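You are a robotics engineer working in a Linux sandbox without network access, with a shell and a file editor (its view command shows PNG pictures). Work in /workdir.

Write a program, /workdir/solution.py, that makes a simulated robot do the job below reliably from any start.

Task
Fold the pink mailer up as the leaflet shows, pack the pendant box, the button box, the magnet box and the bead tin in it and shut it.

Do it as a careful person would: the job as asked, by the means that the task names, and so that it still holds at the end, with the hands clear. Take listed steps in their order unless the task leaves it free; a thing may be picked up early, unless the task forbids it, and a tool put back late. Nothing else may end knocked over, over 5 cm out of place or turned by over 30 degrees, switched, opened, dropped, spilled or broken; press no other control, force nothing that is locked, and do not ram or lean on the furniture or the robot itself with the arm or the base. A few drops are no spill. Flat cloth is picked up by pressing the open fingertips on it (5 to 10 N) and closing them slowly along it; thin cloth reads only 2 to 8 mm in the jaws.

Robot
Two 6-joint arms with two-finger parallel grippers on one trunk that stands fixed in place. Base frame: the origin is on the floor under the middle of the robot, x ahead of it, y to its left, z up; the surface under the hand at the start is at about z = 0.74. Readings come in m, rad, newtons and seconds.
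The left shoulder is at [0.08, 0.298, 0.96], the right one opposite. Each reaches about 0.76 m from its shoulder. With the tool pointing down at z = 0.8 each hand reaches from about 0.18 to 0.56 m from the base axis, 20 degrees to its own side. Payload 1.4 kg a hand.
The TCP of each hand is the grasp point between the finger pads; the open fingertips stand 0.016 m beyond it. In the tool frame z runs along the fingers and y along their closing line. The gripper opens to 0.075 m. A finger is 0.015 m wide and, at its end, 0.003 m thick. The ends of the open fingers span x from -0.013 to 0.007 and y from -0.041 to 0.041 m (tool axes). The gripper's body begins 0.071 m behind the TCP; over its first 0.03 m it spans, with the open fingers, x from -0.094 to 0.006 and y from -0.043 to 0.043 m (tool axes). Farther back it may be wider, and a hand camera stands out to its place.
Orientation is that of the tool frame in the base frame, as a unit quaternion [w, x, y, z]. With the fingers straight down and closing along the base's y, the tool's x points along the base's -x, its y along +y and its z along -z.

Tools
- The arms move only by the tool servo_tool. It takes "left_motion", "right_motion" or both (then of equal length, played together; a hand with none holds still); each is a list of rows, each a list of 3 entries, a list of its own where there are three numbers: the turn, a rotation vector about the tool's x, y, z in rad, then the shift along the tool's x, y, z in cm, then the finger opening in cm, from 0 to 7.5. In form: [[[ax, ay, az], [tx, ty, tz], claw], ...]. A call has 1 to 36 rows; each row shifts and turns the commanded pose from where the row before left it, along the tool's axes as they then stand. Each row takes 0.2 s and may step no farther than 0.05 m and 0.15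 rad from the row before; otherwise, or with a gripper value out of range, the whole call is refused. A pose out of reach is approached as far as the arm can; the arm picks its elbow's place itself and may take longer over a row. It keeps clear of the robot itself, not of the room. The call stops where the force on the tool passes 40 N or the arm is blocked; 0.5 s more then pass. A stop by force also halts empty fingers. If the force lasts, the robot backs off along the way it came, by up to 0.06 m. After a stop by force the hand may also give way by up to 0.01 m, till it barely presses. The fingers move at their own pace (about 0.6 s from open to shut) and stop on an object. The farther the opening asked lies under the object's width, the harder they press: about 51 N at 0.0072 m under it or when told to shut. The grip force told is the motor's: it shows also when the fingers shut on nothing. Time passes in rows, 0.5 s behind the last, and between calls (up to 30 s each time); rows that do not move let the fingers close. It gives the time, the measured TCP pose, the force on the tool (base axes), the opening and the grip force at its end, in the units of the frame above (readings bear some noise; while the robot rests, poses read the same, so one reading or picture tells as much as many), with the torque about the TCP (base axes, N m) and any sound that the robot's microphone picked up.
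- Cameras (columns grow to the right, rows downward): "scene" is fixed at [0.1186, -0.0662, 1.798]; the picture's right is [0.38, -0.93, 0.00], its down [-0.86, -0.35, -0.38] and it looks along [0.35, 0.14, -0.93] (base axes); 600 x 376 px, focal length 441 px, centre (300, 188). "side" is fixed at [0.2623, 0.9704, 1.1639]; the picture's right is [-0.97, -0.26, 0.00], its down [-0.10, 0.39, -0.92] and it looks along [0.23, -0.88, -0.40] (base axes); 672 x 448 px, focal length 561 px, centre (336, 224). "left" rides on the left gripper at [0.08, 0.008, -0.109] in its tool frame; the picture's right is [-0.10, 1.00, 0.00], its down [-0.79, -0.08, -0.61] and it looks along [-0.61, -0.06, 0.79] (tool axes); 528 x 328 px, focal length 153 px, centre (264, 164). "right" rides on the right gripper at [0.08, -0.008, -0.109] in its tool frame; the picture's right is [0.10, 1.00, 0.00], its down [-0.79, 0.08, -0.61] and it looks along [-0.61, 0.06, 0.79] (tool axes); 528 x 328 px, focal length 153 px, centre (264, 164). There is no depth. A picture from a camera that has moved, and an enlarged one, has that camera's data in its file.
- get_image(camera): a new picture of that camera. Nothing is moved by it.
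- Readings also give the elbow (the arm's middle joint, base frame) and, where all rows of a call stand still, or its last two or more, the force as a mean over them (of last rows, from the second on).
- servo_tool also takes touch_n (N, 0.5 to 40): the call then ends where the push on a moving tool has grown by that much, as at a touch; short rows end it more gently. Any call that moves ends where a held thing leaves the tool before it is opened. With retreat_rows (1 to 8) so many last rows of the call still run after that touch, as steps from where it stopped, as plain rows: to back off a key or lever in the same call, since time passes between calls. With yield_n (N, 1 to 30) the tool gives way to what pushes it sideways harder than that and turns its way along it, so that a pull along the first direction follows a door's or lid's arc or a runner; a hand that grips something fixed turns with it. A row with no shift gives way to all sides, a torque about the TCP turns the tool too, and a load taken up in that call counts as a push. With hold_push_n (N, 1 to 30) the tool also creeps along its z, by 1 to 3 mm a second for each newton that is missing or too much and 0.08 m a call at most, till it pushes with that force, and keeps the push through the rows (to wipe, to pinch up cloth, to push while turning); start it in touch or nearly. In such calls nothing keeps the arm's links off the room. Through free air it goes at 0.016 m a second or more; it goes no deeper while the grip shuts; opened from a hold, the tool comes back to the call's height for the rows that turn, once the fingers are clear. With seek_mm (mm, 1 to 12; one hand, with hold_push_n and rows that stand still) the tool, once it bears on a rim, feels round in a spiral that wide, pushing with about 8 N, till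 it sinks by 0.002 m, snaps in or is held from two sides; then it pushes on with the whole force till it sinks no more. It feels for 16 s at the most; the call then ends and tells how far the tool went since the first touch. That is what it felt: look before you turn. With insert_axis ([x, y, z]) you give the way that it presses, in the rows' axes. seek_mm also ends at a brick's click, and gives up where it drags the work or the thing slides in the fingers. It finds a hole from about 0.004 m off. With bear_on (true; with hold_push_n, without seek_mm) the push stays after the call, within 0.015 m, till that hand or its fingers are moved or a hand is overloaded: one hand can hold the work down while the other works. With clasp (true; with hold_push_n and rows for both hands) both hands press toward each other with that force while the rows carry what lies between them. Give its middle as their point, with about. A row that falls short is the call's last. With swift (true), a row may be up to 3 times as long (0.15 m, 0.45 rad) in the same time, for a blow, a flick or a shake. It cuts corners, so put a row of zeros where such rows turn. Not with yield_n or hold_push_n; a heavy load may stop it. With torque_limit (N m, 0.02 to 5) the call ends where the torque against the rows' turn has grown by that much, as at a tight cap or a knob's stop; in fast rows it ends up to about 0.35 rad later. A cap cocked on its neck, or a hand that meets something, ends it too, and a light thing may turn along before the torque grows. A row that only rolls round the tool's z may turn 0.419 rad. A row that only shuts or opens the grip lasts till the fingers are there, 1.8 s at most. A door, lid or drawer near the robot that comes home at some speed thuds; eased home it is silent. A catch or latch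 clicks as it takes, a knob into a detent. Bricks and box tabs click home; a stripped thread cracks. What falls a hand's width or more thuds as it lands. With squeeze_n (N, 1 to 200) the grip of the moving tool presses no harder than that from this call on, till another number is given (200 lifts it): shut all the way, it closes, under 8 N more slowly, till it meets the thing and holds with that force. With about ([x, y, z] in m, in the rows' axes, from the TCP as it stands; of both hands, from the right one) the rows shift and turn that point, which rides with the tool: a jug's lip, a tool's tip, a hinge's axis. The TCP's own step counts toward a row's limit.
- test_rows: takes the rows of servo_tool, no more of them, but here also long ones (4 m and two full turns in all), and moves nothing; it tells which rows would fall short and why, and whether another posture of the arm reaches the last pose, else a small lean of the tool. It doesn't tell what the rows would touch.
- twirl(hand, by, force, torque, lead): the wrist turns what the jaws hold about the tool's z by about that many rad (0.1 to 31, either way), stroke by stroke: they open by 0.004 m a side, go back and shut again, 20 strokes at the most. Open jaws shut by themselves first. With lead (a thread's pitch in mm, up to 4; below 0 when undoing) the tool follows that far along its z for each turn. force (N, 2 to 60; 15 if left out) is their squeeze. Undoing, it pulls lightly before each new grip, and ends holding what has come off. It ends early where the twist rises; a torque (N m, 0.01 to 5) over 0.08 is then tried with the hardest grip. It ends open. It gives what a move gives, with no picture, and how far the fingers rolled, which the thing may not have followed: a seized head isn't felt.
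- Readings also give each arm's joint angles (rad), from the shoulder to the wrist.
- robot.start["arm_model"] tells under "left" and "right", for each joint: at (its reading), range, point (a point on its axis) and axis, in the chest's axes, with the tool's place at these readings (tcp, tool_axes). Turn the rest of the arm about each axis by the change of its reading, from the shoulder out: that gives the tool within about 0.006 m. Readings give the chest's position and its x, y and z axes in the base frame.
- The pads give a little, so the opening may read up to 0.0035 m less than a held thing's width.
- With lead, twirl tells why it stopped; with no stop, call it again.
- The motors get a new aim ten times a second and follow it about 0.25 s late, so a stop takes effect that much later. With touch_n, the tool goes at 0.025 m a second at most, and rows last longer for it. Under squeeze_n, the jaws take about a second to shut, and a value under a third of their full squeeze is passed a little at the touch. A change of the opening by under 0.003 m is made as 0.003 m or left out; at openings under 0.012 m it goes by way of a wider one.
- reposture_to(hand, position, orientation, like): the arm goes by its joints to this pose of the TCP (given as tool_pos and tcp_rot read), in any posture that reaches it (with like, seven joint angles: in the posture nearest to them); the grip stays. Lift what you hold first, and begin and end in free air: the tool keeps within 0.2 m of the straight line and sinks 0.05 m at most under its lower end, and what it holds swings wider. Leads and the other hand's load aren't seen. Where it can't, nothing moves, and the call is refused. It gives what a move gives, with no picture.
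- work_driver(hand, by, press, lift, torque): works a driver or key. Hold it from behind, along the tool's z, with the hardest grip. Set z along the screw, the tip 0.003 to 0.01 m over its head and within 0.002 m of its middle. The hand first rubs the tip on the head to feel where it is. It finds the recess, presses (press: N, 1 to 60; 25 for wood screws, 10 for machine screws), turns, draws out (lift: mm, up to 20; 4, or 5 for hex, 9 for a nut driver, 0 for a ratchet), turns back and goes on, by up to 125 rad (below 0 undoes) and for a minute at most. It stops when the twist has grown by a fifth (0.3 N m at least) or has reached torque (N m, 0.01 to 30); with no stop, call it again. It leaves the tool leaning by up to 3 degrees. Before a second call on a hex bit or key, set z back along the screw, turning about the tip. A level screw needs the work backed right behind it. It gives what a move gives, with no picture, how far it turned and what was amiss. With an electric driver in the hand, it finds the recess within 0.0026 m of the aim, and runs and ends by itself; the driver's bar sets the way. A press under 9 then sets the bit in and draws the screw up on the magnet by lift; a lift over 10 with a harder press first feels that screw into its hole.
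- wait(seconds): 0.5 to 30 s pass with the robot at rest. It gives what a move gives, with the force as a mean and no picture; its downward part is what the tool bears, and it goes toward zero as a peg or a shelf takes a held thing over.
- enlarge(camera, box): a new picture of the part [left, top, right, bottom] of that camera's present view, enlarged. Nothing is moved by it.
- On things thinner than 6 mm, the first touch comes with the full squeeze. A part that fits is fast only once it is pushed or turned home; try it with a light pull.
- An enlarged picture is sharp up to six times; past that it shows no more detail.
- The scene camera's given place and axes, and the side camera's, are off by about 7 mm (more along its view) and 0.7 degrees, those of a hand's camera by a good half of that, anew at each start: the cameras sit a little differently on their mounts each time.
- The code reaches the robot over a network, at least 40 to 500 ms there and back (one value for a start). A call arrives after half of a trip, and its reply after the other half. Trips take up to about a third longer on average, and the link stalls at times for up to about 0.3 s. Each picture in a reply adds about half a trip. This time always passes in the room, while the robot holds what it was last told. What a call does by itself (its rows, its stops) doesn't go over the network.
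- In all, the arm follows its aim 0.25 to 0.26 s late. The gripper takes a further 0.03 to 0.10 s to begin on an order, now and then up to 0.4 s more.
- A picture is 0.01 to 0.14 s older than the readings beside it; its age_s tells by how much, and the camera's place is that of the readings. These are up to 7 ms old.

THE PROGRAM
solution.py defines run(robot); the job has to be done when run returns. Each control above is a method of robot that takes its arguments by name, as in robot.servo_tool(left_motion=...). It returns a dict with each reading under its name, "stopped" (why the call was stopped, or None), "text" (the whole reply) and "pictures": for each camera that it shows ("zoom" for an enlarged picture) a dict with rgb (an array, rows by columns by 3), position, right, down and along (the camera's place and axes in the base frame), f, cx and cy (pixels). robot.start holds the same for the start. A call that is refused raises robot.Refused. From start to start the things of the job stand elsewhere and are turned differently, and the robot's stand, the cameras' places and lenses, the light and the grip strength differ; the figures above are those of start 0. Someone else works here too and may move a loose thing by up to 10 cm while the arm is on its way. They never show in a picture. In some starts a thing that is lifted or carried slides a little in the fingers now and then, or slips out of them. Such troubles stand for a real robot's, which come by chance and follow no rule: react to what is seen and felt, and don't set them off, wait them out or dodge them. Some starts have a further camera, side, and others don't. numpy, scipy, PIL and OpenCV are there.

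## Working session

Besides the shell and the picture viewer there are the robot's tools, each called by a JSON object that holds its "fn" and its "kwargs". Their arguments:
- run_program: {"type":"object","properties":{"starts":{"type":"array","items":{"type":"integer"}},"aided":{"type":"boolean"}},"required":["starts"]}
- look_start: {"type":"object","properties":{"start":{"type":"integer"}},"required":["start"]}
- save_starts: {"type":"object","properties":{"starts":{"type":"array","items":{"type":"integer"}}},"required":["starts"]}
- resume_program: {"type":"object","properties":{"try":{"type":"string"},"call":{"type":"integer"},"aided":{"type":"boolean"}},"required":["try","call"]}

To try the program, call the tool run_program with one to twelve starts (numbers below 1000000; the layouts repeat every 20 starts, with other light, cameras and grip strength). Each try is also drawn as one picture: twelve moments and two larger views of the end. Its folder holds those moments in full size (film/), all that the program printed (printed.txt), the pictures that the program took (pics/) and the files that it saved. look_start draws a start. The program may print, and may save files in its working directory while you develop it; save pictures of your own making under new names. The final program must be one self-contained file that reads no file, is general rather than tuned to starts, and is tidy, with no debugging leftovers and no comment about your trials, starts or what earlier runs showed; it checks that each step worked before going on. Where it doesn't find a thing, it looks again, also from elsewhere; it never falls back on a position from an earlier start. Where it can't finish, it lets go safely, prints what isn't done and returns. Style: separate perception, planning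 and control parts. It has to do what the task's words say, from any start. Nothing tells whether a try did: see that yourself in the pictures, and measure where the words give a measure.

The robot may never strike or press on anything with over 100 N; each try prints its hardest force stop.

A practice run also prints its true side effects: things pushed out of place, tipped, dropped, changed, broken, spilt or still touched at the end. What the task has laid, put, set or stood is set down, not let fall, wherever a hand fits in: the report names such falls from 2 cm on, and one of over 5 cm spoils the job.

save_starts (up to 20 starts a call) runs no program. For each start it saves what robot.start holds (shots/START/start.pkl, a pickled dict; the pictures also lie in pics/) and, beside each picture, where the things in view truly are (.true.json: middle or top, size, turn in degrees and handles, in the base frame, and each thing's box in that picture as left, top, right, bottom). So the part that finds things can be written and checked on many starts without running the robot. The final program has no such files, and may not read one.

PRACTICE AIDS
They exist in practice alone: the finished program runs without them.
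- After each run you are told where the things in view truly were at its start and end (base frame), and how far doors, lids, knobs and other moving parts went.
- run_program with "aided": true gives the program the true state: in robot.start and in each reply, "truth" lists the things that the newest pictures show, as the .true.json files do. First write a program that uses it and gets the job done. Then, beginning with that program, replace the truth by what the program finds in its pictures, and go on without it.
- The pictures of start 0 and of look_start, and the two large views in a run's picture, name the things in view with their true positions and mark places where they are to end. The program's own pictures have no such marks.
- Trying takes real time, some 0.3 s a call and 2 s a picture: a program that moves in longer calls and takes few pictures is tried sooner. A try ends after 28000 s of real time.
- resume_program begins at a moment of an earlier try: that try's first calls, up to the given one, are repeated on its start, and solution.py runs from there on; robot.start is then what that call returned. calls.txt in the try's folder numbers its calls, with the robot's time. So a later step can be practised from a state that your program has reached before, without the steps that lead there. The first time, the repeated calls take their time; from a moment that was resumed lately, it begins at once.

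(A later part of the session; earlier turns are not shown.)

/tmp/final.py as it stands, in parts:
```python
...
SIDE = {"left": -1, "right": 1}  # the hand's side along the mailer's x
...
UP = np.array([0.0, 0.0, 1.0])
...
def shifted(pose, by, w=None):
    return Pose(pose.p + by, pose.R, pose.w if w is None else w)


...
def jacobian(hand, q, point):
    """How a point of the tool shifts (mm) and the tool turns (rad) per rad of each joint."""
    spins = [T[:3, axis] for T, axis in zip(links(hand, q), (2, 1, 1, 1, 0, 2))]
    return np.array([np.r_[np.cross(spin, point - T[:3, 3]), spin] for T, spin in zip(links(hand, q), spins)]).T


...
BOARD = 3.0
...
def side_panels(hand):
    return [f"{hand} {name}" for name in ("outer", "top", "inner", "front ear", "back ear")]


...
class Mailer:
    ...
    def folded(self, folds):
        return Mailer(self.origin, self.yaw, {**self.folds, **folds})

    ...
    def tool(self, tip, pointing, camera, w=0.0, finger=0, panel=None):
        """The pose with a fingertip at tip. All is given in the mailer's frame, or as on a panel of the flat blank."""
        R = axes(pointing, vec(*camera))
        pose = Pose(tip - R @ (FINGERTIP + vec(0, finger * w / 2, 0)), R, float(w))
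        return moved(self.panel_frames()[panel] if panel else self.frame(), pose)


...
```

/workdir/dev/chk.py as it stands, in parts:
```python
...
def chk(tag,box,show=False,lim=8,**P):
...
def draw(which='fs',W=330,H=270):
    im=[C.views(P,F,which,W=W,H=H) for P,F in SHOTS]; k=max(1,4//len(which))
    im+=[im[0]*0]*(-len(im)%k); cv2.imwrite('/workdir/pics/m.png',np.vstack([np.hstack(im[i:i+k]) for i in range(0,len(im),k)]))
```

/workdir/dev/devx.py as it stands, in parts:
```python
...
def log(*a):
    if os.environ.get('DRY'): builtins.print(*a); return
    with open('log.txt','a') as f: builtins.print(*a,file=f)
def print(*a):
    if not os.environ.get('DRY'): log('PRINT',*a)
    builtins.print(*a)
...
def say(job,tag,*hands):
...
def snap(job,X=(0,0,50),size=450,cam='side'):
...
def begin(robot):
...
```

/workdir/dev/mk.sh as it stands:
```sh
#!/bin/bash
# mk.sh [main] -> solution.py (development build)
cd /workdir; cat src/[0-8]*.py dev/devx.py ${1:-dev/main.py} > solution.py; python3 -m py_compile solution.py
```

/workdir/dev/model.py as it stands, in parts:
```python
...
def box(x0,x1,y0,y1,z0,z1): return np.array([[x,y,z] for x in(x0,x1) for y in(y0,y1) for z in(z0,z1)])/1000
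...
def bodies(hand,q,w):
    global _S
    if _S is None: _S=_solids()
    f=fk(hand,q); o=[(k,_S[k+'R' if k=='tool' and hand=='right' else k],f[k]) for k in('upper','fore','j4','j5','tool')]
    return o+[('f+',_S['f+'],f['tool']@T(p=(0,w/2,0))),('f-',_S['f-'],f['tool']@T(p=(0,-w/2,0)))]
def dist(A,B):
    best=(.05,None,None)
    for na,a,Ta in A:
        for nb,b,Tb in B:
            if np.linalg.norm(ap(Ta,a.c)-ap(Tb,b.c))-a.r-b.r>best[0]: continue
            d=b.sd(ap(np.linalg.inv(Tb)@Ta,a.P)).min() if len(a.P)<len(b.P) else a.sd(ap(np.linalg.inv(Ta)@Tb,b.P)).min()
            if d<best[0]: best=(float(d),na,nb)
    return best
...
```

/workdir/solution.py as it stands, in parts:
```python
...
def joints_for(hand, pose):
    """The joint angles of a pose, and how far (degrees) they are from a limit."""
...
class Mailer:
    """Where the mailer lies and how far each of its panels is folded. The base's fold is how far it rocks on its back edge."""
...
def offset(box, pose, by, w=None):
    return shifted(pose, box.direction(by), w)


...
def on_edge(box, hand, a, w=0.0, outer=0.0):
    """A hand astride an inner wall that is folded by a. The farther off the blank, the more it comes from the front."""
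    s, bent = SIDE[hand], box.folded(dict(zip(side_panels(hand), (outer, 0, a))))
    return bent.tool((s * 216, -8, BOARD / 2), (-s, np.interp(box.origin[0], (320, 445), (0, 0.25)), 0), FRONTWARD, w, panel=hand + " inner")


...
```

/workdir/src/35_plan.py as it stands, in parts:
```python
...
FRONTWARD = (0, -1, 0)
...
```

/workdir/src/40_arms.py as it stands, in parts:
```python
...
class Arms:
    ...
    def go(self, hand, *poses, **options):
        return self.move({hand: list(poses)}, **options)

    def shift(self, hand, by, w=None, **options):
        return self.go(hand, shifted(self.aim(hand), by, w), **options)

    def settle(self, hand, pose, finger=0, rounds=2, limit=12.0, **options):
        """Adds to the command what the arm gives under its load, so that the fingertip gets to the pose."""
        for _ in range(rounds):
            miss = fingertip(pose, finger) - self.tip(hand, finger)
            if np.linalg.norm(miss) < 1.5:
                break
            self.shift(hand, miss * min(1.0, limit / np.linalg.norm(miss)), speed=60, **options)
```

```bash
cd /workdir; sed -n '/checkpoint walls/,$p' runs/093_start118/log.txt | grep -v free | cut -c1-200 | head -50; echo; sed -n '/checkpoint walls/,$p' runs/093_start108/log.txt | grep -v free | cut -c1-200 | head -14; sed -n 140,165p runs/093_start118/calls.txt | tr '\n' ';'; cat dev/chk.py | head -60
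```

```text
== checkpoint walls call 95 t146
== checkpoint walls-liftedge95 call 95 t146
   see 99 (338,5,-89.4) sc 0.57 
101 t160 pin |r 21,18,2 lag 11,6,-18 F 4,1,28 | 
103 t164 table 2.8 |l -251,22,3 lag -1,3,-7 F 0,1,16 w50 | 
104 t166 edge |l -236,23,4 lag 20,4,1 F -8,2,9 w50 | 
105 t169 lift 30 |l -226,22,40 lag 38,10,3 F -12,-1,4 w51 | LI=16 LT=13
107 t174 lifted |l -198,21,64 lag 7,2,1 F -2,2,1 w50 | LI=39 LO=6
   see 113 (338,5,-89.3) sc 0.72 miss [-0.3  0.3] -0.1 FW=4/0 LI=18/18
== checkpoint walls-turnedge113 call 113 t180
   [117] stopped in row 3 (left hand): the force on the tool passed its limit at 40 N (the readings are from after the stop); the commanded pose is now the measured one
PRINT Drawing back: a move was stopped: stopped in row 3 (left hand): the force on the tool passed its limit at 40 N (the readings are from after the stop); the commanded pose is now the measured one
118 t193 withdrew |l -248,-7,30 lag 0,-1,1 F 0,0,-1 w44 | LI=18 LT=0 LO=0
119 t195 withdrew |l -307,-9,62 lag 0,-2,2 F 1,-1,1 w44 | 
120 t197 withdrew |l -312,-11,113 lag 0,0,3 F -2,0,-1 w44 | 
121 t198 withdrew |r 281,-22,172 lag 0,0,1 F -1,-1,-2 | 
122 t200 withdrew |r 303,-39,234 lag 0,0,1 F 0,1,-1 | 
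123 t201 withdrew |r 304,-41,289 lag 0,0,0 F 0,-1,-1 | 
   see 127 (338,5,-89.3) sc 0.72 miss [-0.3  0.2] -0.0 FW=5/0 LI=17/18
== checkpoint walls-turnedge127 call 127 t204
   [129] stopped in row 3 (left hand): the force on the tool passed its limit at 40 N (the readings are from after the stop); the commanded pose is now the measured one
PRINT Drawing back: a move was stopped: stopped in row 3 (left hand): the force on the tool passed its limit at 40 N (the readings are from after the stop); the commanded pose is now the measured one
130 t213 withdrew |l -248,-8,29 lag 0,-1,1 F 0,-1,2 w44 | 
131 t215 withdrew |l -307,-10,64 lag 0,-1,1 F 0,0,0 w44 | 
132 t216 withdrew |l -311,-11,116 lag 0,0,2 F 0,0,0 w44 | 
133 t218 withdrew |r 280,-21,170 lag 0,0,1 F 0,0,-2 | 
134 t219 withdrew |r 304,-38,231 lag -1,0,2 F 1,0,-1 | 
135 t221 withdrew |r 307,-40,284 lag -2,1,2 F 0,-1,0 | 
   see 139 (338,5,-89.3) sc 0.71 miss [-0.3  0.1] -0.0 FW=5/0 LI=16/18
== checkpoint walls-turnedge139 call 139 t223
   [141] stopped in row 3 (left hand): the force on the tool passed its limit at 40 N (the readings are from after the stop); the commanded pose is now the measured one
PRINT Drawing back: a move was stopped: stopped in row 3 (left hand): the force on the tool passed its limit at 40 N (the readings are from after the stop); the commanded pose is now the measured one
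142 t232 withdrew |l -252,-7,30 lag 1,-2,0 F 1,-1,0 w44 | 
143 t234 withdrew |l -310,-9,63 lag -1,-2,1 F 0,1,0 w44 | 
144 t236 withdrew |l -314,-11,116 lag 0,0,1 F 1,0,-2 w44 | 
145 t237 withdrew |r 282,-20,171 lag 0,0,1 F 0,-1,-1 | 
146 t238 withdrew |r 304,-38,233 lag 0,1,1 F 0,0,-1 | 
147 t240 withdrew |r 305,-39,287 lag 1,1,1 F -1,-1,-2 | 
   see 151 (338,5,-89.3) sc 0.72 miss [-0.2  0.1] -0.0 FW=5/0 LI=16/18
PRINT Drawing back: the left inner stays at 16 degrees
152 t248 withdrew |l -271,-13,170 lag 0,-1,1 F 1,-2,0 | 
153 t249 withdrew |l -294,-28,232 lag 1,-1,1 F 0,-1,-1 | 
154 t251 withdrew |l -296,-30,287 lag 0,0,0 F 0,-1,0 | 
155 t252 withdrew |r 279,-22,169 lag 0,0,1 F -1,0,-1 | 
156 t254 withdrew |r 302,-37,231 lag 0,-1,1 F 0,2,0 | 
157 t256 withdrew |r 304,-39,287 lag 0,0,0 F 0,-2,-2 | 
   see 161 (338,5,-89.3) sc 0.72 miss [-0.3  0.1] -0.0 FW=5/0
== checkpoint walls-turnedge161 call 161 t257
   [163] stopped in row 3 (left hand): the force on the tool passed its limit at 40 N (the readings are from after the stop); the commanded pose is now the measured one
PRINT Drawing back: a move was stopped: stopped in row 3 (left hand): the force on the tool passed its limit at 40 N (the readings are from after the stop); the commanded pose is now the measured one

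== checkpoint walls call 120 t122
== checkpoint walls-liftedge120 call 120 t122
   see 124 (342,1,-90.8) sc 0.64 
126 t131 pin |r 21,19,1 lag 10,5,-17 F 5,0,29 | 
128 t134 table 1.9 |l -251,22,2 lag 0,2,-5 F -1,1,14 w50 | 
129 t136 edge |l -237,23,3 lag 21,3,2 F -9,-1,4 w51 | 
130 t138 lift 30 |l -226,24,40 lag 39,8,3 F -11,0,4 w51 | LI=16 LT=13
132 t142 lifted |l -197,23,64 lag 5,1,0 F -2,0,0 w50 | LI=41 LO=6
   see 138 (341,1,-90.7) sc 0.69 miss [ 0.2 -0.8] -0.0 LI=18/18
== checkpoint walls-turnedge138 call 138 t147
140 t153 astride |l -221,-7,8 lag 1,-1,0 F -2,1,-1 w44 | LI=18 LT=0 LO=0
   w 2.1
143 t159 pin |r 21,20,1 lag 10,5,-17 F 4,0,28 | LI=26 LT=3
145 t163 turned |l -180,-5,51 lag 0,-1,-7 F -5,2,16 w2 |r 21,20,1 lag 11,4,-17 F 5,1,28 | LI=72 LT=0
140 229.8 s servo_tool;141 231.2 s servo_tool;142 232.3 s servo_tool;143 234.0 s servo_tool;144 235.6 s servo_tool;145 236.8 s servo_tool;146 238.5 s servo_tool;147 240.1 s servo_tool;148 242.3 s servo_tool;149 242.7 s enlarge;150 243.4 s enlarge;151 244.1 s enlarge;152 247.6 s servo_tool;153 249.4 s servo_tool;154 250.9 s servo_tool;155 252.2 s servo_tool;156 254.0 s servo_tool;157 255.6 s servo_tool;158 257.4 s servo_tool;159 257.9 s enlarge;160 258.6 s enlarge;161 259.3 s enlarge;162 263.5 s servo_tool;163 265.0 s servo_tool;164 266.2 s servo_tool;165 267.9 s servo_tool;"""design checks: chk(tag, box, left=pose, right=pose, touch=[panels the fingers may touch])"""
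import os,sys; os.environ['DRY']='1'; sys.path[:0]=['/workdir','/workdir/dev']
import numpy as np, cv2, card as C, model as M, solution as S
from solution import *
from dry import KEY
SHOTS=[]
def FF(box):
    T0=box.frame().copy(); T0[:3,3]/=1000; return C.frames({KEY[n]:v for n,v in box.folds.items() if n in KEY},T0)
def chk(tag,box,show=False,lim=8,**P):
    F=FF(box); o=str(tag); B={}
    for h,p in P.items():
        q,m=S.joints_for(h,p); B[h]=M.bodies(h,np.radians(q),p.w/1000)
        o+=' |%s'%h[0]
        if m<15: o+=' IK%.0f(J%d)'%(m,np.argmin(np.minimum(q-S.JOINT_LOW,S.JOINT_HIGH-q))+1)
        lo=C.lowest([b for b in B[h] if b[0] not in('f+','f-')])
        if lo[0]<.77: o+=' low%.0f'%((lo[0]-.74)*1000)
        lo=C.lowest([b for b in B[h] if b[0] in('f+','f-')])
        if lo[0]<.748: o+=' flow%.0f'%((lo[0]-.74)*1000)
        pts=np.vstack([M.ap(T,s.P) for k,s,T in B[h] if k!='upper']); d=np.maximum(pts[:,0]-.13,np.maximum(.80-pts[:,2],pts[:,2]-.87)).min()*1000
        if d<60: o+=' STAND%.0f'%d
        for grp,l in (([b for b in B[h] if b[0] in('f+','f-')],lim/2),([b for b in B[h] if b[0] not in('f+','f-')],lim*1.5)):
            for n,v in C.clear(grp,F).items():
                if v[0]*1000<l: o+=' %s:%s=%.0f'%(n,v[1],v[0]*1000)
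    if len(B)==2:
        d=M.dist(B['left'],B['right'])
        if d[0]<.045: o+=' | gap %.0f %s %s'%(d[0]*1000,d[1],d[2])
    print(o)
    if show: SHOTS.append(({h:(p.p/1000,p.R,p.w/1000) for h,p in P.items()},F))
def draw(which='fs',W=330,H=270):
    im=[C.views(P,F,which,W=W,H=H) for P,F in SHOTS]; k=max(1,4//len(which))
    im+=[im[0]*0]*(-len(im)%k); cv2.imwrite('/workdir/pics/m.png',np.vstack([np.hstack(im[i:i+k]) for i in range(0,len(im),k)]))
```

View /workdir/runs/093_start118/film.png

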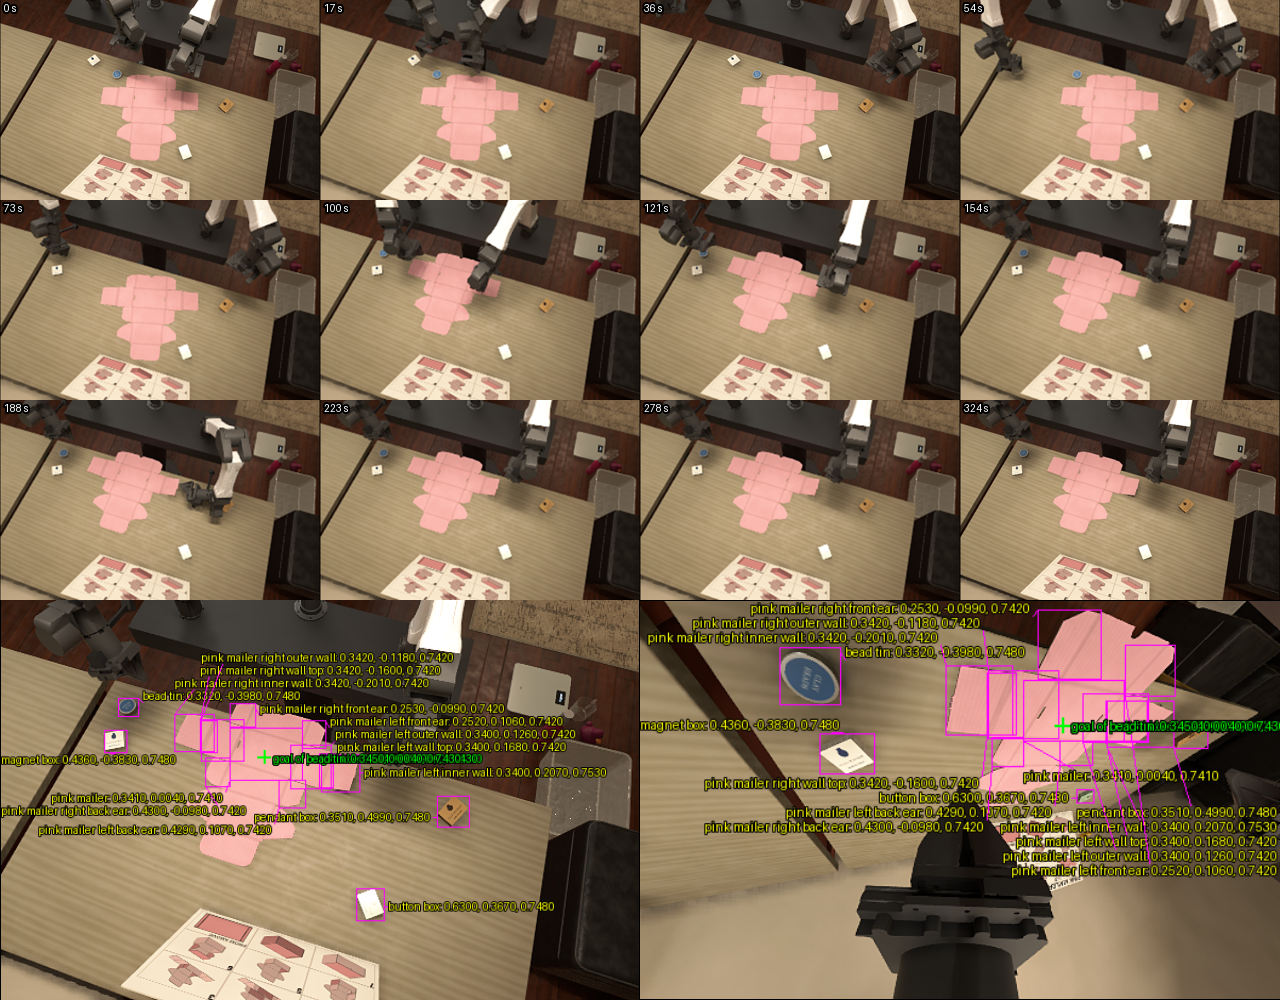

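```bash
cd /workdir; cat > /tmp/a.py <<'E'
import sys; sys.path[:0]=['/workdir/dev']
from chk import *
for X in (308,338,360,445):
  b=Mailer((X,5,740),-89.4,{'left inner':18})
  r=on_edge(b,'left',30,44,0)
  for d in (45,20,0):
    p=offset(b,r,(-d,0,0)); q,m=joints_for('left',p)
    chk('%d %d %s'%(X,d,q.round()),b,show=(X==338 and d==20),left=p)
draw('fst',W=420,H=360)
E
python3 /tmp/a.py; grep -n "def on_edge" -A4 runs/086_start72/solution.py; cat dev/model.py | head -50
```

```text
308 45 [ 23.  48. 115.  50. -53. -39.] |l flow4
308 20 [ 18.  46. 119.  43. -56. -32.] |l flow4
308 0 [ 14.  44. 122.  36. -57. -26.] |l flow4
338 45 [ 21.  50. 110.  49. -55. -35.] |l flow4
338 20 [ 17.  47. 114.  41. -57. -28.] |l flow4
338 0 [ 14.  45. 118.  35. -58. -22.] |l flow4
360 45 [ 21.  50. 108.  46. -57. -31.] |l flow4
360 20 [ 17.  48. 112.  38. -58. -23.] |l flow4
360 0 [ 13.  46. 116.  31. -59. -17.] |l flow4
445 45 [ 18.  52. 100.  30. -61. -11.] |l low29 flow4
445 20 [ 15.  50. 105.  21. -61.  -4.] |l low29 flow4
445 0 [ 12.  49. 108.  14. -61.   2.] |l low29 flow4
885:def on_edge(box, hand, a, w=0.0, outer=0.0):
886-    """A hand astride an inner wall that is folded by a."""
887-    s, bent = SIDE[hand], box.folded(dict(zip(side_panels(hand), (outer, 0, a))))
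888-    return bent.tool((s * 216, -8, BOARD / 2), (-s, 0.25, 0), FRONTWARD, w, panel=hand + " inner")
889-
import sys; sys.path.insert(0,'/workdir/dev')
from lib0 import *
from scipy.spatial import ConvexHull
import cv2
def T(R=np.eye(3),p=(0,0,0)):
    M=np.eye(4); M[:3,:3]=R; M[:3,3]=p; return M
def ap(M,P): return np.asarray(P)@M[:3,:3].T+M[:3,3]
def box(x0,x1,y0,y1,z0,z1): return np.array([[x,y,z] for x in(x0,x1) for y in(y0,y1) for z in(z0,z1)])/1000
def cyl(a,b,r,n=12):
    a=np.array(a,float);b=np.array(b,float); d=unit(b-a); u=unit(np.cross(d,[.3,.5,.81])); v=np.cross(d,u)
    c=[r*(np.cos(t)*u+np.sin(t)*v) for t in np.arange(n)*2*np.pi/n]
    return np.array([p+k for p in(a,b) for k in c])/1000
def fk(hand,q):
    Y=T(rz(q[0]),(0.06,0.3*SIDE[hand],0.96)); U=Y@T(ry(q[1]),(0.02,0,0)); F=U@T(ry(q[2]),(0,0,.264))
    J4=F@T(ry(q[3]-np.pi),(-.06,0,.245)); J5=J4@T(rx(q[4]),(0,0,-.074)); Rt=rz(q[5])@R0
    return dict(upper=U,fore=F,j4=J4,j5=J5,tool=J5@T(Rt,Rt@[0.044,0,0.1663]))
def finger(s,w):
    """convex pieces of one finger (mm), inner face at y=s*w/2"""
    P=[[(7,0,16),(-3,0,16),(7,3,16),(-3,3,16),(7,0,-9),(-23,0,-9),(7,7,-9),(-23,5,-9)],
       [(7,0,-9),(-23,0,-9),(7,7,-9),(-23,5,-9),(7,0,-46),(-62,0,-46),(7,22,-46),(-62,14,-46)],
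       [(7,0,-46),(-62,0,-46),(7,22,-46),(-62,14,-46),(7,0,-71),(7,30,-71),(-92,0,-58),(-92,18,-58),(-92,0,-71),(-92,18,-71)]]
    return [(np.array(p,float)*[1,s,1]+[0,s*w*500,0])/1000 for p in P]
def parts(hand,w):
    s=SIDE[hand]
    out=[('upper',cyl((0,0,0),(0,0,264),32)),('upper',cyl((0,-48,264),(0,48,264),33)),
     ('fore',cyl((0,0,0),(-60,0,55),33)),('fore',cyl((-60,0,45),(-60,0,245),26)),('fore',cyl((-60,-35,245),(-60,35,245),30)),
     ('j4',cyl((0,-33,0),(0,33,0),29)),('j4',box(0,50,-25,25,-50,-25)),('j4',cyl((38,0,-74),(92,0,-74),29)),('j5',cyl((0,0,28),(0,0,-36),30)),
     ('tool',cyl((-44,0,-135),(-44,0,-88),29)),('tool',box(-90,6,-45,45,-88,-71)),('tool',box(-90,-72,-15,15,-110,-88)),
     ('tool',cyl((-20,0,-128),(85,8*s,-125),6,6)),('tool',cyl((82,8*s,-112),(94,8*s,-128),14,6))]
    for k in(1,-1): out+=[('tool',p) for p in finger(k,w)]
    return out
def arm(hand,q,w):
    f=fk(hand,q); return [ap(f[l],p) for l,p in parts(hand,w)]
def draw(img,pic,polys,col=(0,255,0)):
    for p in polys:
        if ((p-pic['position'])@pic['along']).min()<.01: continue
        u=cv2.convexHull((proj(pic,p)*16).astype(np.int32)); cv2.polylines(img,[u],True,col,1,cv2.LINE_AA,4)
    return img

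from scipy import ndimage
class Solid:
    """signed distance grid and surface points of a set of convex pieces"""
    def __init__(s,polys,h=.002,pad=.05,step=.006):
        A=np.vstack(polys); s.lo=A.min(0)-pad; s.h=h; n=np.ceil((A.max(0)+pad-s.lo)/h).astype(int)+1
        G=np.stack(np.meshgrid(*[s.lo[i]+h*np.arange(n[i]) for i in range(3)],indexing='ij'),-1).astype(np.float32)
        d=np.full(n,1.,np.float32); pts=[]
        for p in polys:
            H=ConvexHull(p); E=np.unique(H.equations.round(6),axis=0).astype(np.float32); dd=np.full(n,-1.,np.float32)
            for e in E: dd=np.maximum(dd,G@e[:3]+e[3])
            d=np.minimum(d,dd)
```

View /workdir/runs/093_start118/film/08_188s.png

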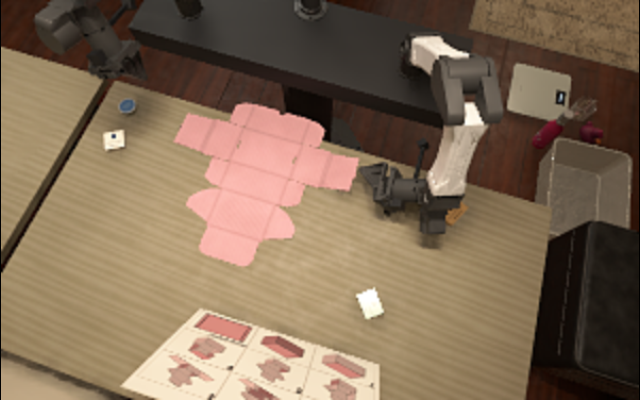

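```bash
cd /workdir; sed -n 50,100p dev/model.py; cat > /tmp/a.py <<'E'
import sys; sys.path[:0]=['/workdir/dev']
from chk import *
def edge(box,hand,a,w,skew):
    s, bent = SIDE[hand], box.folded(dict(zip(side_panels(hand), (0, 0, a))))
    return bent.tool((s * 216, -8, BOARD / 2), (-s, skew, 0), FRONTWARD, w, panel=hand + " inner")
for X in (308,338,360,445):
  b=Mailer((X,5,740),-89.4,{'left inner':18})
  for skew in (0,.036,.12,.25,.4):
    r=edge(b,'left',30,44,skew); o='%d %.2f'%(X,skew)
    for d in (45,20,0):
      p=offset(b,r,(-d,0,0)); q,m=joints_for('left',p)
      B=M.bodies('left',np.radians(q),.044)
      dd=M.dist([x for x in B if x[0] not in('upper','fore','j4','j5')],[x for x in B if x[0] in('upper','fore')])
      J=jacobian('left',q,p.p); J[:3]/=1000; sv=np.linalg.svd(J,compute_uv=False)
      o+=' | %s gap %.0f %s sv %.3f'%(q.round(),dd[0]*1000,dd[1],sv[-1])
    print(o)
E
python3 /tmp/a.py
cat > dev/probe.py <<'E'
def run(robot):
    job,at=begin(robot); arms=job.arms; box=job.box; hand='left'; s=-1
    ready = on_edge(box, hand, 30, 44, 0)
    aside = offset(box, ready, (s * 45, 0, 0))
    arms.go(hand, shifted(aside, 70 * UP), aside); say(job,'aside',(hand,1))
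    arms.settle(hand, aside); say(job,'settled',(hand,1))
    for k in range(11):
        st=arms.shift(hand,(ready.p-aside.p)/11,speed=30,may_stop=True); say(job,'in',(hand,1))
        log('     M',arms.reading['left_moment'],'q',np.degrees(arms.reading['left_joint angles']))
        if st: break
    snap(job,(-300,-40,60),300,'scene'); snap(job,(-300,-40,60),300,'side'); snap(job,cam='left')
E
echo 093 > dev/from; dev/mk.sh dev/probe.py
```

```text
            d=np.minimum(d,dd)
            for t in p[H.simplices]:
                k=int(np.ceil(max(np.linalg.norm(t[i]-t[i-1]) for i in range(3))/step*1.5))
                pts+=[(t[0]*i+t[1]*j+t[2]*(k-i-j))/k for i in range(k+1) for j in range(k+1-i)]
        e=ndimage.distance_transform_edt(d>h/2)*h; s.d=np.where(d>3*h,np.maximum(d,e),d).astype(np.float32); s.pad=pad
        pts=np.vstack([A,np.array(pts)]); pts=pts[s.sd(pts)>-.0015]
        _,i=np.unique(np.round(pts/step).astype(int),axis=0,return_index=True); s.P=np.vstack([A,pts[i]]); s.c=(A.min(0)+A.max(0))/2; s.r=np.linalg.norm(A-s.c,axis=1).max()
    def sd(s,P): return np.minimum(ndimage.map_coordinates(s.d,((P-s.lo)/s.h).T,order=1,cval=s.pad),s.pad)
def _solids():
    f='/tmp/solids.pkl'
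    if os.path.exists(f) and os.path.getmtime(f)>os.path.getmtime('/workdir/dev/model.py'): return pickle.load(open(f,'rb'))
    P=parts('left',0)[:-6]; S={k:Solid([p for l,p in P if l==k],h=.003 if k in('upper','fore') else .002) for k in('upper','fore','j4','j5','tool')}
    S['toolR']=Solid([p for l,p in parts('right',0)[:-6] if l=='tool'])
    S['f+']=Solid(finger(1,0),h=.0015,step=.003); S['f-']=Solid(finger(-1,0),h=.0015,step=.003)
    pickle.dump(S,open(f,'wb')); return S
_S=None
def bodies(hand,q,w):
    global _S
    if _S is None: _S=_solids()
    f=fk(hand,q); o=[(k,_S[k+'R' if k=='tool' and hand=='right' else k],f[k]) for k in('upper','fore','j4','j5','tool')]
    return o+[('f+',_S['f+'],f['tool']@T(p=(0,w/2,0))),('f-',_S['f-'],f['tool']@T(p=(0,-w/2,0)))]
def dist(A,B):
    best=(.05,None,None)
    for na,a,Ta in A:
        for nb,b,Tb in B:
            if np.linalg.norm(ap(Ta,a.c)-ap(Tb,b.c))-a.r-b.r>best[0]: continue
            d=b.sd(ap(np.linalg.inv(Tb)@Ta,a.P)).min() if len(a.P)<len(b.P) else a.sd(ap(np.linalg.inv(Ta)@Tb,b.P)).min()
            if d<best[0]: best=(float(d),na,nb)
    return best
def gap(L,R):
    return dist(bodies('left',ik('left',L[0],L[1])[0],L[2]),bodies('right',ik('right',R[0],R[1])[0],R[2]))
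308 0.00 | [ 23.  48. 115.  50. -53. -39.] gap 40 tool sv 0.117 | [ 18.  46. 119.  43. -56. -32.] gap 39 tool sv 0.107 | [ 14.  44. 122.  36. -57. -26.] gap 38 tool sv 0.099
308 0.04 | [ 23.  47. 117.  47. -54. -38.] gap 40 tool sv 0.112 | [ 19.  45. 121.  39. -56. -31.] gap 38 tool sv 0.102 | [ 15.  43. 125.  32. -58. -24.] gap 37 tool sv 0.095
308 0.12 | [ 25.  44. 122.  40. -56. -35.] gap 38 tool sv 0.102 | [ 20.  42. 127.  31. -58. -27.] gap 37 tool sv 0.092 | [ 16.  40. 131.  23. -59. -19.] gap 36 tool sv 0.085
308 0.25 | [ 27.  40. 131.  28. -59. -29.] gap 36 tool sv 0.086 | [ 22.  38. 136.  17. -60. -20.] gap 35 tool sv 0.077 | [ 18.  36. 140.   7. -61. -11.] gap 35 tool sv 0.072
308 0.40 | [ 30.  36. 140.  12. -62. -21.] gap 35 tool sv 0.070 | [ 24.  34. 146.  -2. -62. -10.] gap 35 tool sv 0.064 | [ 20.  34. 150. -14. -62.   0.] gap 34 tool sv 0.062
338 0.00 | [ 21.  51. 107.  52. -54. -36.] gap 39 tool sv 0.116 | [ 17.  49. 112.  45. -56. -30.] gap 38 tool sv 0.108 | [ 13.  47. 115.  39. -58. -24.] gap 37 tool sv 0.102
338 0.04 | [ 21.  50. 110.  49. -55. -35.] gap 39 tool sv 0.112 | [ 17.  47. 114.  41. -57. -28.] gap 38 tool sv 0.105 | [ 14.  45. 118.  35. -58. -22.] gap 37 tool sv 0.098
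338 0.12 | [ 23.  46. 116.  41. -57. -31.] gap 38 tool sv 0.103 | [ 18.  44. 121.  32. -59. -23.] gap 36 tool sv 0.095 | [ 15.  42. 124.  24. -60. -16.] gap 36 tool sv 0.090
338 0.25 | [ 25.  42. 125.  27. -60. -24.] gap 35 tool sv 0.089 | [ 20.  40. 130.  16. -61. -15.] gap 35 tool sv 0.082 | [ 16.  38. 134.   7. -61.  -7.] gap 35 tool sv 0.079
338 0.40 | [ 27.  38. 135.   9. -62. -15.] gap 34 tool sv 0.074 | [ 22.  36. 141.  -4. -62.  -4.] gap 35 tool sv 0.071 | [ 17.  35. 144. -15. -61.   5.] gap 35 tool sv 0.071
360 0.00 | [ 19.  53. 102.  54. -55. -34.] gap 39 tool sv 0.114 | [ 16.  51. 106.  47. -57. -28.] gap 38 tool sv 0.109 | [ 12.  49. 109.  41. -58. -22.] gap 37 tool sv 0.104
360 0.04 | [ 20.  52. 104.  51. -56. -33.] gap 38 tool sv 0.112 | [ 16.  49. 109.  43. -58. -26.] gap 37 tool sv 0.105 | [ 13.  48. 112.  37. -59. -20.] gap 37 tool sv 0.101
360 0.12 | [ 21.  48. 111.  42. -58. -28.] gap 37 tool sv 0.104 | [ 17.  46. 115.  33. -59. -21.] gap 36 tool sv 0.098 | [ 14.  44. 119.  26. -60. -14.] gap 36 tool sv 0.093
360 0.25 | [ 23.  44. 120.  27. -60. -21.] gap 35 tool sv 0.091 | [ 19.  41. 125.  17. -61. -12.] gap 35 tool sv 0.086 | [ 15.  40. 129.   8. -61.  -4.] gap 35 tool sv 0.084
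360 0.40 | [ 25.  39. 131.   8. -62. -10.] gap 34 tool sv 0.078 | [ 20.  38. 136.  -4. -62.  -1.] gap 35 tool sv 0.077 | [ 16.  37. 140. -14. -61.   8.] gap 36 tool sv 0.078
445 0.00 | [ 16.  65.  74.  65. -57. -28.] gap 38 tool sv 0.092 | [ 12.  63.  79.  58. -58. -23.] gap 37 tool sv 0.095 | [ 10.  61.  82.  52. -59. -18.] gap 37 tool sv 0.096
445 0.04 | [ 16.  63.  78.  60. -58. -26.] gap 37 tool sv 0.095 | [ 13.  61.  83.  53. -59. -20.] gap 37 tool sv 0.097 | [ 10.  59.  86.  47. -59. -15.] gap 37 tool sv 0.097
445 0.12 | [ 17.  58.  87.  49. -59. -21.] gap 37 tool sv 0.098 | [ 14.  56.  92.  41. -60. -14.] gap 36 tool sv 0.098 | [ 11.  54.  95.  34. -60.  -9.] gap 36 tool sv 0.099
445 0.25 | [ 18.  52. 100.  30. -61. -11.] gap 35 tool sv 0.097 | [ 15.  50. 105.  21. -61.  -4.] gap 34 tool sv 0.098 | [ 12.  49. 108.  14. -61.   2.] gap 35 tool sv 0.099
445 0.40 | [ 19.  47. 113.   8. -62.   1.] gap 35 tool sv 0.095 | [ 15.  45. 118.  -1. -61.   9.] gap 36 tool sv 0.098 | [ 12.  45. 120.  -8. -60.  15.] gap 37 tool sv 0.102
```

{"fn": "resume_program", "kwargs": {"try": "runs/093_start118", "call": 113, "aided": true}}

```text
start 118: the program ran to its end; ended at 202 s after 17 calls; force stops 0; side effects: none; picture: runs/094_start118/film.png
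truly, at the start (base frame, m): pink mailer middle [0.432, 0.127, 0.741], turned -76.0 degrees; pendant box middle [0.351, 0.499, 0.748], turned 153.0 degrees; pink mailer inside top [0.435, 0.128, 0.743], turned -76.0 degrees; button box middle [0.63, 0.367, 0.748], turned 38.0 degrees; magnet box middle [0.322, -0.225, 0.748], turned 149.0 degrees; bead tin middle [0.361, -0.076, 0.748], turned 33.0 degrees; pink mailer left front ear middle [0.32, 0.205, 0.741], turned to -0.0 degrees (shut 90.0, open 0.0); pink mailer left wall top middle [0.391, 0.286, 0.741], turned to 0.0 degrees (shut 90.0, open 0.0); pink mailer left outer wall middle [0.402, 0.246, 0.741], turned to -0.0 degrees (shut 90.0, open 0.0); pink mailer right front ear middle [0.371, 0.006, 0.741], turned to -0.0 degrees (shut 90.0, open 0.0); pink mailer left inner wall middle [0.381, 0.326, 0.741], turned to 0.0 degrees (shut 90.0, open 0.0); pink mailer front wall middle [0.345, 0.105, 0.741], turned to -0.0 degrees (shut 90.0, open 0.0); pink mailer left back ear middle [0.492, 0.249, 0.741], turned to 0.0 degrees (shut 90.0, open 0.0); pink mailer right outer wall middle [0.462, 0.009, 0.741], turned to -0.0 degrees (shut 90.0, open 0.0); pink mailer right wall top middle [0.472, -0.031, 0.741], turned to 0.0 degrees (shut 90.0, open 0.0); pink mailer right inner wall middle [0.482, -0.071, 0.741], turned to 0.0 degrees (shut 90.0, open 0.0)
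truly, at the end (base frame, m): pink mailer middle [0.341, 0.004, 0.741], turned -90.0 degrees; pendant box middle [0.351, 0.499, 0.748], turned 153.0 degrees; pink mailer inside top [0.345, 0.004, 0.743], turned -90.0 degrees; button box middle [0.63, 0.367, 0.748], turned 38.0 degrees; magnet box middle [0.436, -0.383, 0.748], turned 120.0 degrees; bead tin middle [0.332, -0.398, 0.748], turned -25.0 degrees; pink mailer left inner wall middle [0.34, 0.207, 0.753], turned to 17.8 degrees (shut 90.0, open 0.0); pink mailer left wall top middle [0.34, 0.168, 0.742], turned to 0.1 degrees (shut 90.0, open 0.0); pink mailer left outer wall middle [0.34, 0.126, 0.742], turned to 0.2 degrees (shut 90.0, open 0.0); pink mailer left front ear middle [0.252, 0.106, 0.742], turned to 0.1 degrees (shut 90.0, open 0.0); pink mailer left back ear middle [0.429, 0.107, 0.742], turned to 0.1 degrees (shut 90.0, open 0.0); pink mailer right inner wall middle [0.342, -0.201, 0.742], turned to -0.1 degrees (shut 90.0, open 0.0); pink mailer right wall top middle [0.342, -0.16, 0.742], turned to 0.5 degrees (shut 90.0, open 0.0); pink mailer left lid wing middle [0.518, 0.105, 0.742], turned to 0.0 degrees (shut 90.0, open 0.0); pink mailer front wall middle [0.252, 0.003, 0.742], turned to 0.0 degrees (shut 90.0, open 0.0); pink mailer right outer wall middle [0.342, -0.118, 0.742], turned to 0.2 degrees (shut 90.0, open 0.0)
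truly, parts that move: pink mailer left front ear turns from 90 (shut) to 0 (open) degrees: -0 at the start, -0 to 0.1 on the way, 0.1 at the end; pink mailer left wall top turns from 90 (shut) to 0 (open) degrees: 0 at the start, 0 to 13.2 on the way, 0.1 at the end; pink mailer left outer wall turns from 90 (shut) to 0 (open) degrees: -0 at the start, -0.1 to 5.8 on the way, 0.2 at the end; pink mailer right front ear turns from 90 (shut) to 0 (open) degrees: -0 at the start, -0 to -0 on the way, 0 at the end; pink mailer left inner wall turns from 90 (shut) to 0 (open) degrees: 0 at the start, -0.1 to 39.3 on the way, 17.8 at the end; pink mailer front wall turns from 90 (shut) to 0 (open) degrees: -0 at the start, -0 to -0 on the way, 0 at the end; pink mailer left back ear turns from 90 (shut) to 0 (open) degrees: 0 at the start, 0 to 0.1 on the way, 0.1 at the end; pink mailer right outer wall turns from 90 (shut) to 0 (open) degrees: -0 at the start, -0.1 to 0.2 on the way, 0.2 at the end
```

```bash
cd /workdir; cat runs/094*/log.txt; ls runs/094*/pics
```

```text
resumed at walls-turnedge113 113
114 t185 aside |l -266,-9,9 lag 1,1,-3 F -1,0,5 w44 | LI=18 LT=0 LO=0
116 t187 settled |l -265,-9,9 lag 2,1,-7 F -6,0,10 w44 | 
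117 t188 in |l -260,-9,9 lag 1,1,-8 F -10,1,8 w44 | 
     M [0.28, 0.04, -0.08] q [-20.3  51.6   0.  108.2  50.   33.6 -34.1]
118 t189 in |l -257,-9,9 lag 2,1,-7 F -7,1,7 w44 | 
     M [0.23, 0.0, -0.04] q [-19.7  51.3   0.  108.8  48.9  33.4 -33.1]
119 t190 in |l -251,-9,9 lag 0,1,-7 F -9,2,9 w44 | 
     M [0.25, 0.04, -0.07] q [-18.8  50.8   0.  109.7  47.3  32.9 -31.8]
120 t192 in |l -247,-9,9 lag 0,1,-7 F -8,1,8 w44 | 
     M [0.26, 0.01, -0.04] q [-18.1  50.5   0.  110.5  46.   32.6 -30.6]
121 t193 in |l -243,-9,8 lag 1,1,-7 F -10,1,10 w44 | 
     M [0.29, 0.03, -0.14] q [-17.5  50.1   0.  111.2  44.5  32.5 -29.2]
122 t194 in |l -239,-9,9 lag 0,1,-7 F -8,1,9 w44 | 
     M [0.25, 0.0, -0.1] q [-16.8  49.8   0.  111.9  43.3  32.1 -28.2]
123 t195 in |l -235,-10,9 lag 1,2,-7 F -10,0,9 w44 | 
     M [0.27, 0.06, -0.1] q [-16.1  49.4   0.  112.6  42.   31.8 -27.2]
124 t196 in |l -232,-9,8 lag 1,1,-7 F -2,0,3 w44 | 
     M [0.18, -0.12, 0.07] q [-15.5  49.3   0.  112.9  41.   31.6 -25.9]
125 t198 in |l -227,-9,8 lag 0,1,-7 F -10,2,9 w44 | 
     M [0.29, 0.01, -0.09] q [-14.6  48.8   0.  113.8  39.2  31.3 -24.5]
126 t199 in |l -222,-9,8 lag 0,1,-7 F -8,0,10 w44 | 
     M [0.24, 0.05, -0.14] q [-14.   48.5   0.  114.5  37.7  31.  -23.3]
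127 t200 in |l -218,-9,8 lag 0,1,-6 F -8,0,8 w44 | 
     M [0.23, -0.01, -0.07] q [-13.2  48.2   0.  115.2  36.3  30.6 -22. ]
139_zoom.json
139_zoom.png
156_zoom.json
156_zoom.png
157_zoom.json
157_zoom.png
158_left.json
158_left.png
```

```bash
cd /workdir; for f in runs/08[5-6]*/log.txt runs/090*/log.txt; do echo -n "$(echo $f | sed 's/runs.//;s/.log.txt//') "; grep -B3 " astride " $f | grep -o "astride.*w4[0-9]\|[LR]I=[0-9]*/[0-9]*" | tr '\n' ' ' | sed 's/astride//g; s/ w4[0-9]/;/g'; echo; done; grep -n "def press_home" -B6 -A40 src/60_fold.py; cat src/80_job.py | sed -n 35,50p
```

```text
085_start62 LI=12/13  |l -219,-8,8 lag -1,0,-1 F -1,0,-1; RI=22/20  |r 219,-10,7 lag -1,0,-1 F 0,1,-1; 
085_start63 LI=16/18  |l -220,-7,5 lag -1,1,3 F -1,1,-2; RI=20/21  |r 219,-8,9 lag -1,3,-1 F -1,-1,2; 
085_start64 LI=21/20  |l -220,-8,6 lag -1,0,1 F 0,1,0; RI=23/25  |r 219,-9,7 lag 3,2,2 F 1,1,-1; 
085_start65 LI=15/17  |l -220,-9,7 lag 1,1,1 F -1,1,-1; RI=20/21  |r 222,-9,8 lag -1,1,1 F 1,1,0; 
085_start66 LI=17/18  |l -221,-9,7 lag 0,1,1 F 0,1,-2; RI=21/22  |r 219,-8,9 lag 0,1,-1 F 1,-1,0; 
085_start67 LI=18/18  |l -221,-7,8 lag 1,-1,0 F -1,1,-2; RI=20/22  |r 219,-9,7 lag 1,1,1 F 0,0,0; 
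085_start68 LI=17/18  |l -222,-8,8 lag 0,1,0 F 0,1,-2; RI=20/21  |r 220,-8,9 lag 0,0,-1 F 0,2,-1; 
085_start69 LI=19/19  |l -221,-9,9 lag 0,0,0 F -1,0,-1; RI=18/21  |r 221,-6,8 lag 0,0,0 F -1,1,-1; 
085_start70 LI=20/19  |l -220,-8,9 lag -2,-1,0 F 2,-1,1; RI=21/22  |r 221,-8,9 lag 1,1,-1 F 2,2,-2; 
085_start71 
086_start60 LI=17/18  |l -221,-9,8 lag 0,1,0 F -1,1,-1; RI=18/21  |r 220,-7,9 lag 0,-1,1 F 1,1,-1; 
086_start71 
086_start72 LI=18/18  |l -220,-8,7 lag 0,0,1 F -1,0,-1; RI=20/21  |r 221,-8,7 lag -1,0,1 F 0,0,-1; 
086_start73 LI=22/20  |l -221,-8,7 lag 0,0,1 F -2,1,-1; RI=22/23  |r 220,-8,7 lag 0,1,0 F 0,1,-2; 
086_start74 LI=16/16  |l -220,-9,6 lag 0,2,1 F 0,1,0; RI=19/21  |r 220,-8,8 lag 0,0,1 F 1,1,-1; 
086_start75 LI=16/18  |l -221,-8,9 lag 0,0,-1 F 0,0,1; RI=20/22  |r 218,-9,10 lag 0,0,2 F 1,1,-1; 
086_start76 LI=17/18  |l -221,-7,10 lag 0,0,1 F -1,1,-2; RI=22/22  |r 218,-9,9 lag 0,0,0 F 1,2,-1; 
086_start77 LI=12/14  |l -220,-10,7 lag 1,2,0 F 0,0,-1; RI=21/23  |r 219,-8,8 lag 2,2,2 F 1,2,-1; 
086_start78 LI=22/19  |l -220,-8,6 lag 1,0,1 F -1,1,-1; RI=23/24  |r 222,-9,6 lag 2,0,0 F 0,1,-2; 
086_start79 LI=17/18  |l -222,-7,5 lag 0,0,0 F -1,1,-1;  |l -178,24,161 lag 2,0,1 F -2,-2,0 w2 |r 90,91,28 lag -3,-3,2 F 2,-3,0; RI=20/22  |r 221,-8,8 lag -1,0,-2 F 1,1,-2; 
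090_start51 LI=17/18  |l -220,-8,9 lag 0,0,1 F -1,1,-1; RI=22/24  |r 220,-8,6 lag 0,3,-1 F 1,0,0; 
090_start71 LI=18/19  |l -221,-9,8 lag 0,-1,-1 F -1,1,-1; RI=20/22  |r 220,-8,9 lag -2,1,0 F 1,1,-1; 
281-    def press_wall(self, hand, z, force, w, roll, **options):
282-        """The palm bears on a rolled wall. The more the hand is rolled, the harder its inner fingertip pushes outward."""
283-        pose = loaded(hand, over_side_wall(self.box, hand, w, z, roll), -force * UP, point=PALM)
284-        self.arms.go(hand, self.exerting(hand, pose, (SIDE[hand] * 0.7 * roll, 0, 0), SIDE[hand]), speed=40, may_stop=True, **options)
285-        say(self, "press %s" % ((z, force, w, roll),), hand)
286-
287:    def press_home(self, hand):
288-        self.press_wall(hand, 9, 6, 16, 2)
289-        self.arms.wait(1)
290-        say(self, "pressed home", hand)
291-        self.arms.go(hand, over_side_wall(self.box, hand, 16, 13), over_side_wall(self.box, hand, 16, 22), speed=60)
292-        say(self, "eased", hand)
293-
294-    def lock_side(self, hand):
295-        """Presses the rolled wall down till its tab stands on the base, squeezes the tab over its slot, and lets it sink in.
296-
297-        The roll widens as it goes down, and so the fingers have to be a little open for that."""
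298-        self.hold(OTHER[hand])
299-        arms, box = self.arms, self.box
300-        if box.folds[hand + " outer"] < 80:
301-            arms.heard = ""
302-            self.roll_side(hand)
303-        else:
304-            arms.go(hand, backed(over_side_wall(box, hand, 50, 30), 80), over_side_wall(box, hand, 50, 30))
305-        self.busy.add(hand)
306-        for squeeze, force in ((25, 7), (40, 4), (25, 12)):
307-            self.press_wall(hand, 20, 0, 13, 3)
308-            self.press_wall(hand, 14, 0, 13, 3)
309-            self.press_wall(hand, 9, force, 16.5, 4)
310-            for _ in range(2):
311-                self.press_wall(hand, 9, force, 0, 1, squeeze_n=squeeze)
312-                arms.wait(1.5)
313-                say(self, "press waited", hand)
314-                self.press_wall(hand, 9, force, 0, 6)
315-                self.press_wall(hand, 9, force, 13.5, 6, squeeze_n=FULL_SQUEEZE)
316-                arms.wait(1)
317-                if "click" in arms.heard:
318-                    self.press_home(hand)
319-                    box.folds.update({name: 90.0 for name in side_panels(hand)})
320-                    self.locked += side_panels(hand)
321-                    return
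322-        self.press_wall(hand, 22, 0, 16, 0)
323-        raise Failure("the tab of the %s wall did not click home" % hand)
324-
325-    def raise_walls(self):
326-        """The front and back walls. The inner walls are creased first, since the hands hold the blank by them."""
327-        self.crease_side("left")
            if np.linalg.norm(self.box.origin - goal.origin) < 10 and abs(wrap(self.box.yaw - goal.yaw)) < 3:
                return
            self.slide(next_stroke(self.box, goal))
        raise Failure("could not slide the blank into place")

    def lay_out(self):
        self.place_blank()
        self.survey()

    def set_ready(self):
        self.hold("left", PACKING_PLACE)
        self.arms.go("left", backed(self.held, 0, 16), over_side_wall(self.box, "left", 16, 24), speed=60, may_stop=True)
        self.press_home("left")  # the hold may have drawn its tab up a little
        self.let_go("left", depth=55)
        self.look()
```

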